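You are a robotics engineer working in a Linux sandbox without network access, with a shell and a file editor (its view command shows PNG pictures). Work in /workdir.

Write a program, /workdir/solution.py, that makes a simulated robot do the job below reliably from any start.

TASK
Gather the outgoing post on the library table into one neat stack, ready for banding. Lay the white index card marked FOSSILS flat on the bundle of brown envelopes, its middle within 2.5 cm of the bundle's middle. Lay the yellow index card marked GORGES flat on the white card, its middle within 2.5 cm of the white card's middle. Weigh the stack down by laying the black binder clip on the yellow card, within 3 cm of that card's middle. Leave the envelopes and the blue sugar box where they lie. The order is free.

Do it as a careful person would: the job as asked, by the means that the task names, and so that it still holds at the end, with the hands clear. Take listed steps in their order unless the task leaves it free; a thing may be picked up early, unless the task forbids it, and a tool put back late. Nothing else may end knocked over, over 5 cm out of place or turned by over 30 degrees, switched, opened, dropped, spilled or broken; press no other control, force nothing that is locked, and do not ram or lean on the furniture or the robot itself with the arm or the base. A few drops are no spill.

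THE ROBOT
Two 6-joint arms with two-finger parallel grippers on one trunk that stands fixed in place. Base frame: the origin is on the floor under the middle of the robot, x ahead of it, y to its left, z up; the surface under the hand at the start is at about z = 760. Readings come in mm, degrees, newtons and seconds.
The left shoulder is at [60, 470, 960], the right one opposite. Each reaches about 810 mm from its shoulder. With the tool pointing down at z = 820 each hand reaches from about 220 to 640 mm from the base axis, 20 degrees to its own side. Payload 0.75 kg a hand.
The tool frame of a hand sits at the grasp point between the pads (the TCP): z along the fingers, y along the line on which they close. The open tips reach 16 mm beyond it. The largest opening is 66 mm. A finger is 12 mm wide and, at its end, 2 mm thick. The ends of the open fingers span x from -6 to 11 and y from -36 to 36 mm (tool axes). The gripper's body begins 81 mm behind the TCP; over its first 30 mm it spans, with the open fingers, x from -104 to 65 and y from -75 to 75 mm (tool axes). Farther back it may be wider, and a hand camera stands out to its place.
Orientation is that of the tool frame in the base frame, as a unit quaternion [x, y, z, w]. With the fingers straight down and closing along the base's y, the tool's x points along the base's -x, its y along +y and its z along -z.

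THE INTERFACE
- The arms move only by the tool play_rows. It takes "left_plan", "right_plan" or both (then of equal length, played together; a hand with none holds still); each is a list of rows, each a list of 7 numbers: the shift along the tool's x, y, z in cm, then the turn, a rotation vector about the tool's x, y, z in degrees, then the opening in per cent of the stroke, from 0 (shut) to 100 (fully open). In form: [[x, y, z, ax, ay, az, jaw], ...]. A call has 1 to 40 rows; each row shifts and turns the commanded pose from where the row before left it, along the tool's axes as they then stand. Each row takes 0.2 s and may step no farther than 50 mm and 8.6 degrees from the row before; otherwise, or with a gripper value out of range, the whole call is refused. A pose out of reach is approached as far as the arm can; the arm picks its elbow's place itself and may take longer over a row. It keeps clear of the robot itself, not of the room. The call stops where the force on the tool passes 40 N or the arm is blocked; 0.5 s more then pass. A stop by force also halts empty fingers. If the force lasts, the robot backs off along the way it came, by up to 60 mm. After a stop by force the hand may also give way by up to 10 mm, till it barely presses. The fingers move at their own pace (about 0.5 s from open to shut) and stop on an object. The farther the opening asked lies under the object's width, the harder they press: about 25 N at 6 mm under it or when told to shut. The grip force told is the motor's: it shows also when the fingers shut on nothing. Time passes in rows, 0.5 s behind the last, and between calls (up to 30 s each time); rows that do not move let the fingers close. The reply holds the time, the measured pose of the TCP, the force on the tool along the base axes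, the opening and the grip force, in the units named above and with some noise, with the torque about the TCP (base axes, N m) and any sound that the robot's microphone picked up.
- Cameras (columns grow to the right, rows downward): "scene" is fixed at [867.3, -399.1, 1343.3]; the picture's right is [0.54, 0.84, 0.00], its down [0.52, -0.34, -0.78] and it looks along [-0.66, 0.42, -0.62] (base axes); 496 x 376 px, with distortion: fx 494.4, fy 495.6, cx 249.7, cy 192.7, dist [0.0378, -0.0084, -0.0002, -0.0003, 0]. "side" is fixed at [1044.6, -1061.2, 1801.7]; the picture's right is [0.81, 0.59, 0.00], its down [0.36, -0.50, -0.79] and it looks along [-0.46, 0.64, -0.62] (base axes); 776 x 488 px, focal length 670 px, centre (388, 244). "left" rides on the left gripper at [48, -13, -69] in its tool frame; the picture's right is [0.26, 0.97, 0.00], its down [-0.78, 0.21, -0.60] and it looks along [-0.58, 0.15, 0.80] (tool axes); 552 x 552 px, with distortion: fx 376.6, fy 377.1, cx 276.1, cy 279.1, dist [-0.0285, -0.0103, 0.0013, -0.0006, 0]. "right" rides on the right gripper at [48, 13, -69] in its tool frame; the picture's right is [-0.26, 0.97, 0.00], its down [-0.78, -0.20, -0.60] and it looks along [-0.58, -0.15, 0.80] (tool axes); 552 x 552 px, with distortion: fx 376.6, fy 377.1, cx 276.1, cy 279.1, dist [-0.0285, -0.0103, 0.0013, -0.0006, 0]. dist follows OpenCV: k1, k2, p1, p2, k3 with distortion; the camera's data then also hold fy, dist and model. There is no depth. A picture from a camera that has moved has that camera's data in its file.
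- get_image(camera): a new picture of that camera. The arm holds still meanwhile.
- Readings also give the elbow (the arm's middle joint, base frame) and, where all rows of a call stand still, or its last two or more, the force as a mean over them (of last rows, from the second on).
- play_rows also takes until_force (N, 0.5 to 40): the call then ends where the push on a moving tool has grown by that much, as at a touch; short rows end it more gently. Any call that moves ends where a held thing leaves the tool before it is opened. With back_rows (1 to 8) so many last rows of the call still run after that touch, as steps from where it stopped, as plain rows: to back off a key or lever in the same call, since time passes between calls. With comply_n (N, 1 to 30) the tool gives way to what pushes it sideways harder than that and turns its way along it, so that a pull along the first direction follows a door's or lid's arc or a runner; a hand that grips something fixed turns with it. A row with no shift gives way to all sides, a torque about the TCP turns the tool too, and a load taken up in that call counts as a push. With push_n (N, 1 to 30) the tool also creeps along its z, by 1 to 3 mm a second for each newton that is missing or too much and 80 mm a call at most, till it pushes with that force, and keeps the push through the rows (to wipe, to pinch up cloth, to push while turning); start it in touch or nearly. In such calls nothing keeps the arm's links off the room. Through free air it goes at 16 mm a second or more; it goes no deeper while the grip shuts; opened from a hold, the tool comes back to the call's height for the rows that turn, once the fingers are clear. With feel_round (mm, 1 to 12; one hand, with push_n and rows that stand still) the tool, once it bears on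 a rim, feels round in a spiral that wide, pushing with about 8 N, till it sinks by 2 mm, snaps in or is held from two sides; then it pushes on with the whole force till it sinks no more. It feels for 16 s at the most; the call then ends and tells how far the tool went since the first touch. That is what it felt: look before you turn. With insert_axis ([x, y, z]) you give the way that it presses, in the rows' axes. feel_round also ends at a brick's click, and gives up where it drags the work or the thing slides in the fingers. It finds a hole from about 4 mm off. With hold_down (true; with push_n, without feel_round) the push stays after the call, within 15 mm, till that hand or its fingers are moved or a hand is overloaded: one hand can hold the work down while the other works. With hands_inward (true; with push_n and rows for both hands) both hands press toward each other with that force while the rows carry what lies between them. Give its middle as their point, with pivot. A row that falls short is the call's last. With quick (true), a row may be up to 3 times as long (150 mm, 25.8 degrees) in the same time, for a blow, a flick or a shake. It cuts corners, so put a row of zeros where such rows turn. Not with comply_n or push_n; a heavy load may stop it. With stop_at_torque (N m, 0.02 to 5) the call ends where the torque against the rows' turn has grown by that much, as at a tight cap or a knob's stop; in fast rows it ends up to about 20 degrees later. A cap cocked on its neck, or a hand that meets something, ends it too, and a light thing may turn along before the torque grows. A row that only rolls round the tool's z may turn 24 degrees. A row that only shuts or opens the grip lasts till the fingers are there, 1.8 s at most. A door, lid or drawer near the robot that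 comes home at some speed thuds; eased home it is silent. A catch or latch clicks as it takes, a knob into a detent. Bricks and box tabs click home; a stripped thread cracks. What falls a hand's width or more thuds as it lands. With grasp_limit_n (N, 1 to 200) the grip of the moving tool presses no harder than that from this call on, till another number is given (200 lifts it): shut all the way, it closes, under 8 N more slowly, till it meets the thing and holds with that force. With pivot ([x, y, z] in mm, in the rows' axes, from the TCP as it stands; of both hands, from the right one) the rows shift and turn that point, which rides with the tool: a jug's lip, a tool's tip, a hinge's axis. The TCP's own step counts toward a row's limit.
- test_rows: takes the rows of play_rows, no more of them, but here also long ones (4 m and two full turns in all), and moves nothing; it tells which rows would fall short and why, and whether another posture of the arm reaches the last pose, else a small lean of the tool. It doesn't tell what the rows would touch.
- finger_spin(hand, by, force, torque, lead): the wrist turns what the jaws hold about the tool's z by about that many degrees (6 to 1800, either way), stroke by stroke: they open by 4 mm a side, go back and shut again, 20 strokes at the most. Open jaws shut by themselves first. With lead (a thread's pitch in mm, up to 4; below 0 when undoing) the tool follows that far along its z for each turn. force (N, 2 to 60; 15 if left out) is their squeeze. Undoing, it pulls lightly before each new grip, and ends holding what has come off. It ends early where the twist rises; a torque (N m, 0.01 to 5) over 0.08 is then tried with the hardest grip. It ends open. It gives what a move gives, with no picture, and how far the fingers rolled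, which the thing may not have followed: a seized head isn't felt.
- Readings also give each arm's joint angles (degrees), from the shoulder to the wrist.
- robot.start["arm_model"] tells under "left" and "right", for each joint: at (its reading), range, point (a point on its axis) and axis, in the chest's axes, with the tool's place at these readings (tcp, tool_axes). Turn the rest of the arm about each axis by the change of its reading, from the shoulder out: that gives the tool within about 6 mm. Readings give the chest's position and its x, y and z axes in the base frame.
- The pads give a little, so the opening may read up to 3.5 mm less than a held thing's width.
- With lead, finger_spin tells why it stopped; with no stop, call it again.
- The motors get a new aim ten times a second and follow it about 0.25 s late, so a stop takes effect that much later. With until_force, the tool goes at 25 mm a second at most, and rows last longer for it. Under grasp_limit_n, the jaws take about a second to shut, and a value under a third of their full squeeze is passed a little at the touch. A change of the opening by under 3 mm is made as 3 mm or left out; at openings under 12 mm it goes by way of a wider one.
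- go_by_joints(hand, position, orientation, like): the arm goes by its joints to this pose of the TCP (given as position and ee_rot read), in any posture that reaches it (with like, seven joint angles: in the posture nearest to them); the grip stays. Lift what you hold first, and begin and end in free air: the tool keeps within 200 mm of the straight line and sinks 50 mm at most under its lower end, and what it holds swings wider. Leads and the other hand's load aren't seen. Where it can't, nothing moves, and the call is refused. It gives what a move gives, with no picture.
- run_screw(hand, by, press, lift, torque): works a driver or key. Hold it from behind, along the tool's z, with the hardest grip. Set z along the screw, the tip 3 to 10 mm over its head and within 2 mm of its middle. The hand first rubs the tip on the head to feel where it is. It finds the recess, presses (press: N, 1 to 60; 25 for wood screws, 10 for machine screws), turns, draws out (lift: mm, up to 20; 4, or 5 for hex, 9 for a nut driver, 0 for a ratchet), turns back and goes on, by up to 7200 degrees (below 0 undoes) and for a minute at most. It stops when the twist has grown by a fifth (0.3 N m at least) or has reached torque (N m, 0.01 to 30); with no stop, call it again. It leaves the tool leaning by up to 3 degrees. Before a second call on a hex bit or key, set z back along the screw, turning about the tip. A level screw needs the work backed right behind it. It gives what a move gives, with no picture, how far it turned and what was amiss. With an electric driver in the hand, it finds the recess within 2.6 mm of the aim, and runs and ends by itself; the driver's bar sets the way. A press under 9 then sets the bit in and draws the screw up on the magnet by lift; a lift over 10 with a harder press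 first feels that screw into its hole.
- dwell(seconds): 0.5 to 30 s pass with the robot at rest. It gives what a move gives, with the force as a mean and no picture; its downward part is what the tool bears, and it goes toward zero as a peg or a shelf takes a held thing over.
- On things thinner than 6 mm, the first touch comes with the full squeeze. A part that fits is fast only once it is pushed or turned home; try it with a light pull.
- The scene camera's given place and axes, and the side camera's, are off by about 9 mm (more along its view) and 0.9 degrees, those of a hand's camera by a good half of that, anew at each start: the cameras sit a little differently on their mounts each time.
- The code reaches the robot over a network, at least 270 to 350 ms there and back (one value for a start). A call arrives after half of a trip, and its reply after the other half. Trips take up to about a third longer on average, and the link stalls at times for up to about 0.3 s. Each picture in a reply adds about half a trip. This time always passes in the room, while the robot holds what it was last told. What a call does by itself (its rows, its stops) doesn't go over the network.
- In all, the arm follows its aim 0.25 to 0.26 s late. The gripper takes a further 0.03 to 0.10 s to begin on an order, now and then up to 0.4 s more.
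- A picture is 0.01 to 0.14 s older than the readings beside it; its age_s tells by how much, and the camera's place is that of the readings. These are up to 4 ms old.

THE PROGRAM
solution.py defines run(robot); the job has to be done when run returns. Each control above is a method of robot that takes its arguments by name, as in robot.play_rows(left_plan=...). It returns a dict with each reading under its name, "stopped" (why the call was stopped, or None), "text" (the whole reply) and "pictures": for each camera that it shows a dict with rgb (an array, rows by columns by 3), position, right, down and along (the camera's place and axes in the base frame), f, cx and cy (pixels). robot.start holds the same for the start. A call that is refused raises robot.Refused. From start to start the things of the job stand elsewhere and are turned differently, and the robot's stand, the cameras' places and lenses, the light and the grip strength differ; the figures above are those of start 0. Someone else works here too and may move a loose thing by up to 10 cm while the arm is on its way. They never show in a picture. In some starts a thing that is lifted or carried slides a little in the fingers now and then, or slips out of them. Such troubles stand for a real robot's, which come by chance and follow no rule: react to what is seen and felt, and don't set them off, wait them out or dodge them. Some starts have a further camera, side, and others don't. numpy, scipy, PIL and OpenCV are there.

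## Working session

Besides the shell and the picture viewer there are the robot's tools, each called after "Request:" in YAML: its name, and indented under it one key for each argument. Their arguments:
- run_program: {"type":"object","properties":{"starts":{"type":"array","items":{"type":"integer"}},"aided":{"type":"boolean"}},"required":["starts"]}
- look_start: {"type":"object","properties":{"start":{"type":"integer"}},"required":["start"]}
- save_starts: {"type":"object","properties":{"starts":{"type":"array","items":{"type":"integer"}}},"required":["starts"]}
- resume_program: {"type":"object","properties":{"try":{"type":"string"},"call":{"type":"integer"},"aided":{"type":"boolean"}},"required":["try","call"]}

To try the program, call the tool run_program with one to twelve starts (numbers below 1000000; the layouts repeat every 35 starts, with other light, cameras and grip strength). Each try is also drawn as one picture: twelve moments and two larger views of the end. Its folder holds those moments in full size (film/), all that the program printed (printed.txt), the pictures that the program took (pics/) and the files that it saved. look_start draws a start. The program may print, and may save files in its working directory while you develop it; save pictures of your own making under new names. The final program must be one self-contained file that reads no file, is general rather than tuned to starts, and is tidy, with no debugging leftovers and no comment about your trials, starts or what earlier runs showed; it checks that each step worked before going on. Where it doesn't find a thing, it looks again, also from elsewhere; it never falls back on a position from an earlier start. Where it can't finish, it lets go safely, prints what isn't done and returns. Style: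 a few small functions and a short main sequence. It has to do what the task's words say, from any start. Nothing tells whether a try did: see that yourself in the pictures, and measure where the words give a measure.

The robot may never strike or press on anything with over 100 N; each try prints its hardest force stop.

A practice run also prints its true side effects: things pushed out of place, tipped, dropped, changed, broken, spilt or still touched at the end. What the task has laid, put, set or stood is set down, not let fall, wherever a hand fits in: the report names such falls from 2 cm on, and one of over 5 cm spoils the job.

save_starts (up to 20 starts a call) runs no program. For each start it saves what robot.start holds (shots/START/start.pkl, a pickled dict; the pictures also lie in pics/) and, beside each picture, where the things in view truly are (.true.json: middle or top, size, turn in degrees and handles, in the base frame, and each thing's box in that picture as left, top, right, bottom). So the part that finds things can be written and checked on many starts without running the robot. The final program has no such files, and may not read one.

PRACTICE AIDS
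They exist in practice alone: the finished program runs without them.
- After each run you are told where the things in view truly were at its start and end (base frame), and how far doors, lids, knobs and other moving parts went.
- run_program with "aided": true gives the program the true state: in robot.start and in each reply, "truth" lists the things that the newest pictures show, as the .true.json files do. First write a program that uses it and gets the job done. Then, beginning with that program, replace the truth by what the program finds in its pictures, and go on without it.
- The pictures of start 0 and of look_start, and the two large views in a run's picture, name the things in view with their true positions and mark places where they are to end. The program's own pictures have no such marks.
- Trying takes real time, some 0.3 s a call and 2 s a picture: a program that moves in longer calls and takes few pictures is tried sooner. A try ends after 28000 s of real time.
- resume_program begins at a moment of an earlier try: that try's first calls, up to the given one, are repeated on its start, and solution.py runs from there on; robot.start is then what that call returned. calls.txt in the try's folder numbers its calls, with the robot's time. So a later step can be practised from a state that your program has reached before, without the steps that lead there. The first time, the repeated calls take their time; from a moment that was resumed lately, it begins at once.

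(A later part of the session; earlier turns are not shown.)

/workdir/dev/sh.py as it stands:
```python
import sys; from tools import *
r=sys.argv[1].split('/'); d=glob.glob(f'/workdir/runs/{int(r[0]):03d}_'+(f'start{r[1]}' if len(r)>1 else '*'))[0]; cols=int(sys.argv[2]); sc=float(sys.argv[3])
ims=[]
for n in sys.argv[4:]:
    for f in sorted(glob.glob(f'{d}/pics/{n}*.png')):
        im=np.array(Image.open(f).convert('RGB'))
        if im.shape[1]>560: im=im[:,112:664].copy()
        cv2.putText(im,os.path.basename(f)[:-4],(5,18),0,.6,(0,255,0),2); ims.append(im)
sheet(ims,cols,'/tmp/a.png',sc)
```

View /workdir/runs/027_start349/film.png

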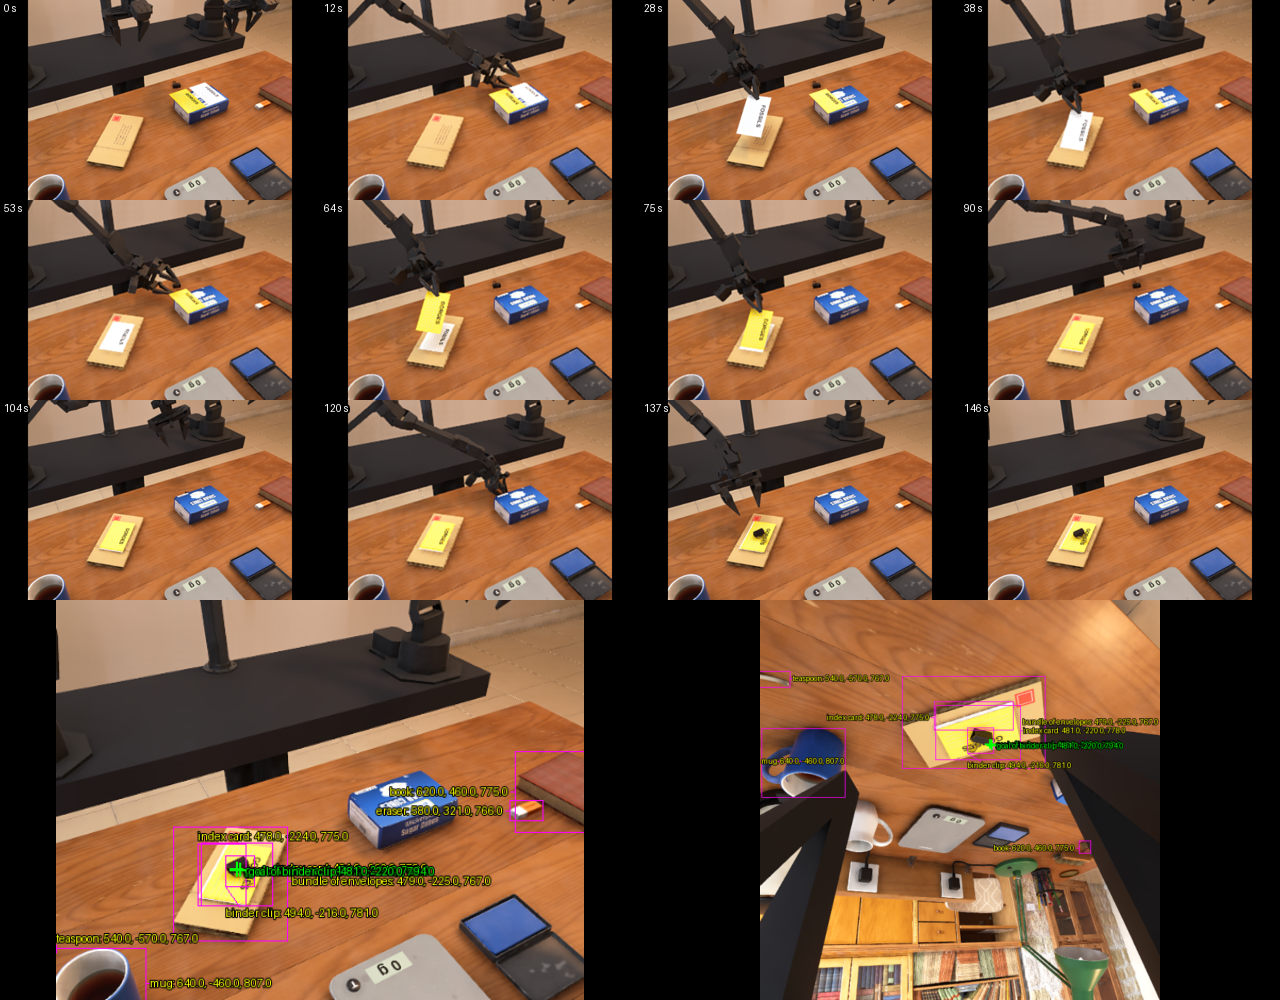

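```bash
cd /workdir/runs/027_start349; cat printed.txt; ls pics/*.png | sed 's/pics.//; s/.png//' | tr '\n' ' '; echo; sed -n '48,100p' calls.txt | tr '\n' ';'; md5sum /workdir/solution.py /workdir/dev/final_v8.py
```

```text
Trouble: stopped in row 1 (right hand): the held thing left the tool; the commanded pose is now the measured one
The stack is complete.
000_left 000_right 000_scene 000_side 004_right 008_right 019_scene 020_side 021_left 023_scene 024_side 025_left 033_scene 034_side 035_right 036_left 039_right 044_right 053_scene 054_side 055_left 057_scene 058_side 059_left 066_scene 067_side 068_right 069_left 072_right 074_right 083_scene 084_side 085_right 086_left 089_right 091_right 097_scene 098_right 105_scene 106_side 107_right 108_left 110_scene 111_side 112_right 113_left 
48 69.0 s get_image;49 69.8 s get_image;50 70.5 s get_image;51 72.2 s play_rows;52 74.7 s play_rows;53 76.2 s play_rows;54 77.2 s play_rows;55 79.5 s play_rows;56 79.8 s get_image;57 80.7 s get_image;58 81.4 s get_image;59 82.4 s get_image;60 89.5 s go_by_joints;61 89.9 s get_image;62 92.2 s play_rows;63 92.5 s get_image;64 94.5 s play_rows;65 96.0 s play_rows;66 98.0 s play_rows;67 99.2 s play_rows;68 101.4 s play_rows;69 103.9 s play_rows;70 104.2 s get_image;71 105.1 s get_image;72 106.0 s get_image;73 106.7 s get_image;74 113.0 s go_by_joints;75 113.3 s get_image;76 115.7 s play_rows;77 116.0 s get_image;78 118.2 s play_rows;79 119.6 s play_rows;80 121.6 s play_rows;81 125.3 s play_rows;82 125.7 s get_image;83 126.4 s get_image;84 129.0 s play_rows;85 130.3 s play_rows;86 131.8 s play_rows;87 134.1 s play_rows;88 136.2 s play_rows;89 136.5 s get_image;90 137.4 s get_image;91 138.3 s get_image;92 139.3 s get_image;93 142.1 s go_by_joints;94 142.4 s get_image;95 143.4 s get_image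;96 144.4 s get_image;97 145.6 s get_image;bea9f8f25ff2d0b1199208bdc5ad6ea0  /workdir/solution.py
bea9f8f25ff2d0b1199208bdc5ad6ea0  /workdir/dev/final_v8.py
```

```bash
cd /workdir/dev; python3 sh.py 27/349 3 0.75 074 085 089 091 098 107
```

```text
(no output)
```

View /tmp/a.png

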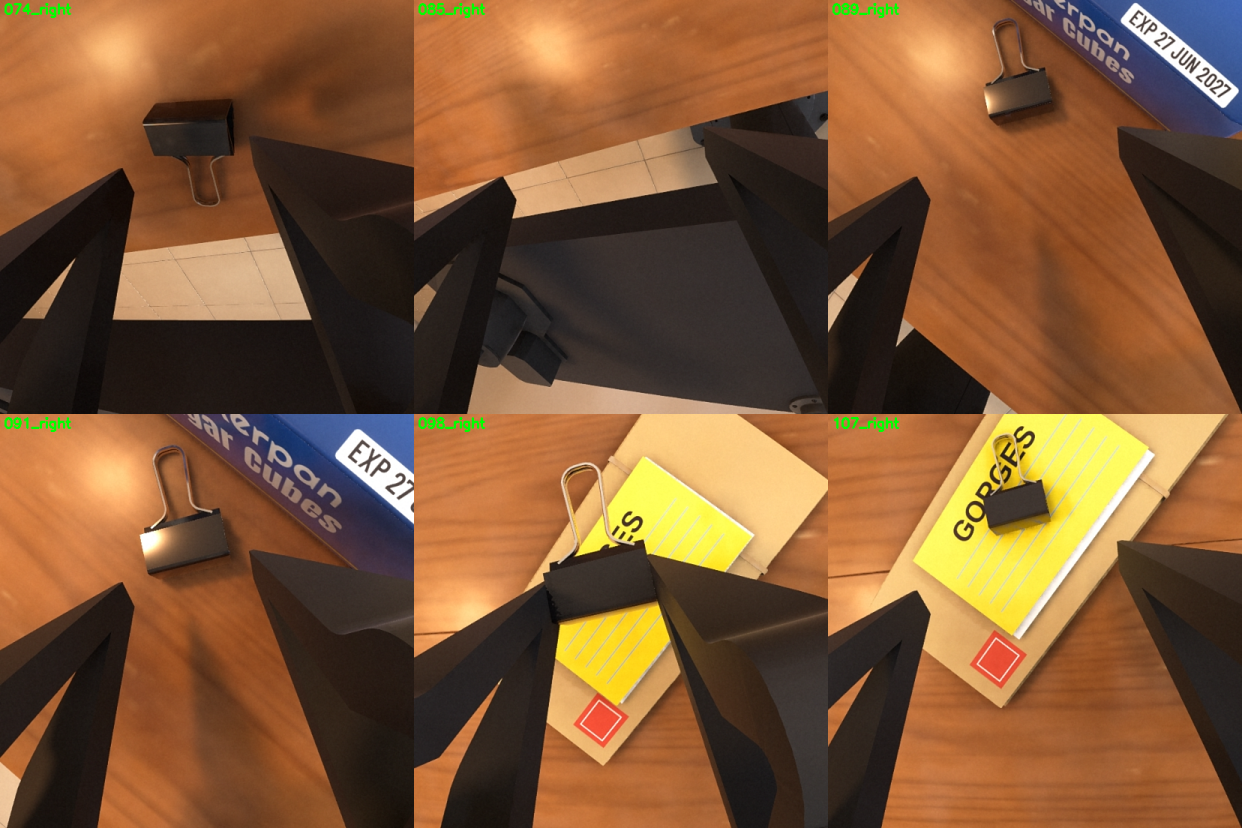

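```bash
cd /workdir; for r in 025_start254 026_start308 027_start349; do cmp solution.py runs/$r/solution.py && echo "same as $r"; done; python3 -m py_compile solution.py && echo compiles; grep -nE "open\(|truth|pickle|DEBUG|dbg|imwrite" solution.py || echo "no file access or debugging"; grep -n "print(" solution.py; grep -n "^ *#" solution.py; cat runs/02[567]_start*/printed.txt | cut -c1-70 | sed 's/row [0-9]*/row N/' | sort | uniq -c
```

```text
same as 025_start254
same as 026_start308
same as 027_start349
compiles
no file access or debugging
889:            print('Trouble:', trouble)
907:    print('Not in place: ' + ', '.join(undone) if undone else 'The stack is complete.')
26:# ---------------------------------------------------------------- geometry
87:# ---------------------------------------------------------------- pictures
205:# ---------------------------------------------------------------- world model
408:# ---------------------------------------------------------------- room and reach
475:# ---------------------------------------------------------------- arms
623:# ---------------------------------------------------------------- cards
625:# Ways to lay a card, as (turn on its base, tilt as it comes down, tilt as it is let go), with the effort of each.
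773:# ---------------------------------------------------------------- clip
846:# ---------------------------------------------------------------- the job
848:# Each layer: the thing, its base, how far off the base's middle it may stay, and how it is moved.
     35 The stack is complete.
      2 Trouble: stopped in row N (right hand): the held thing left the tool; 
      3 Trouble: the clip is not where it was
```

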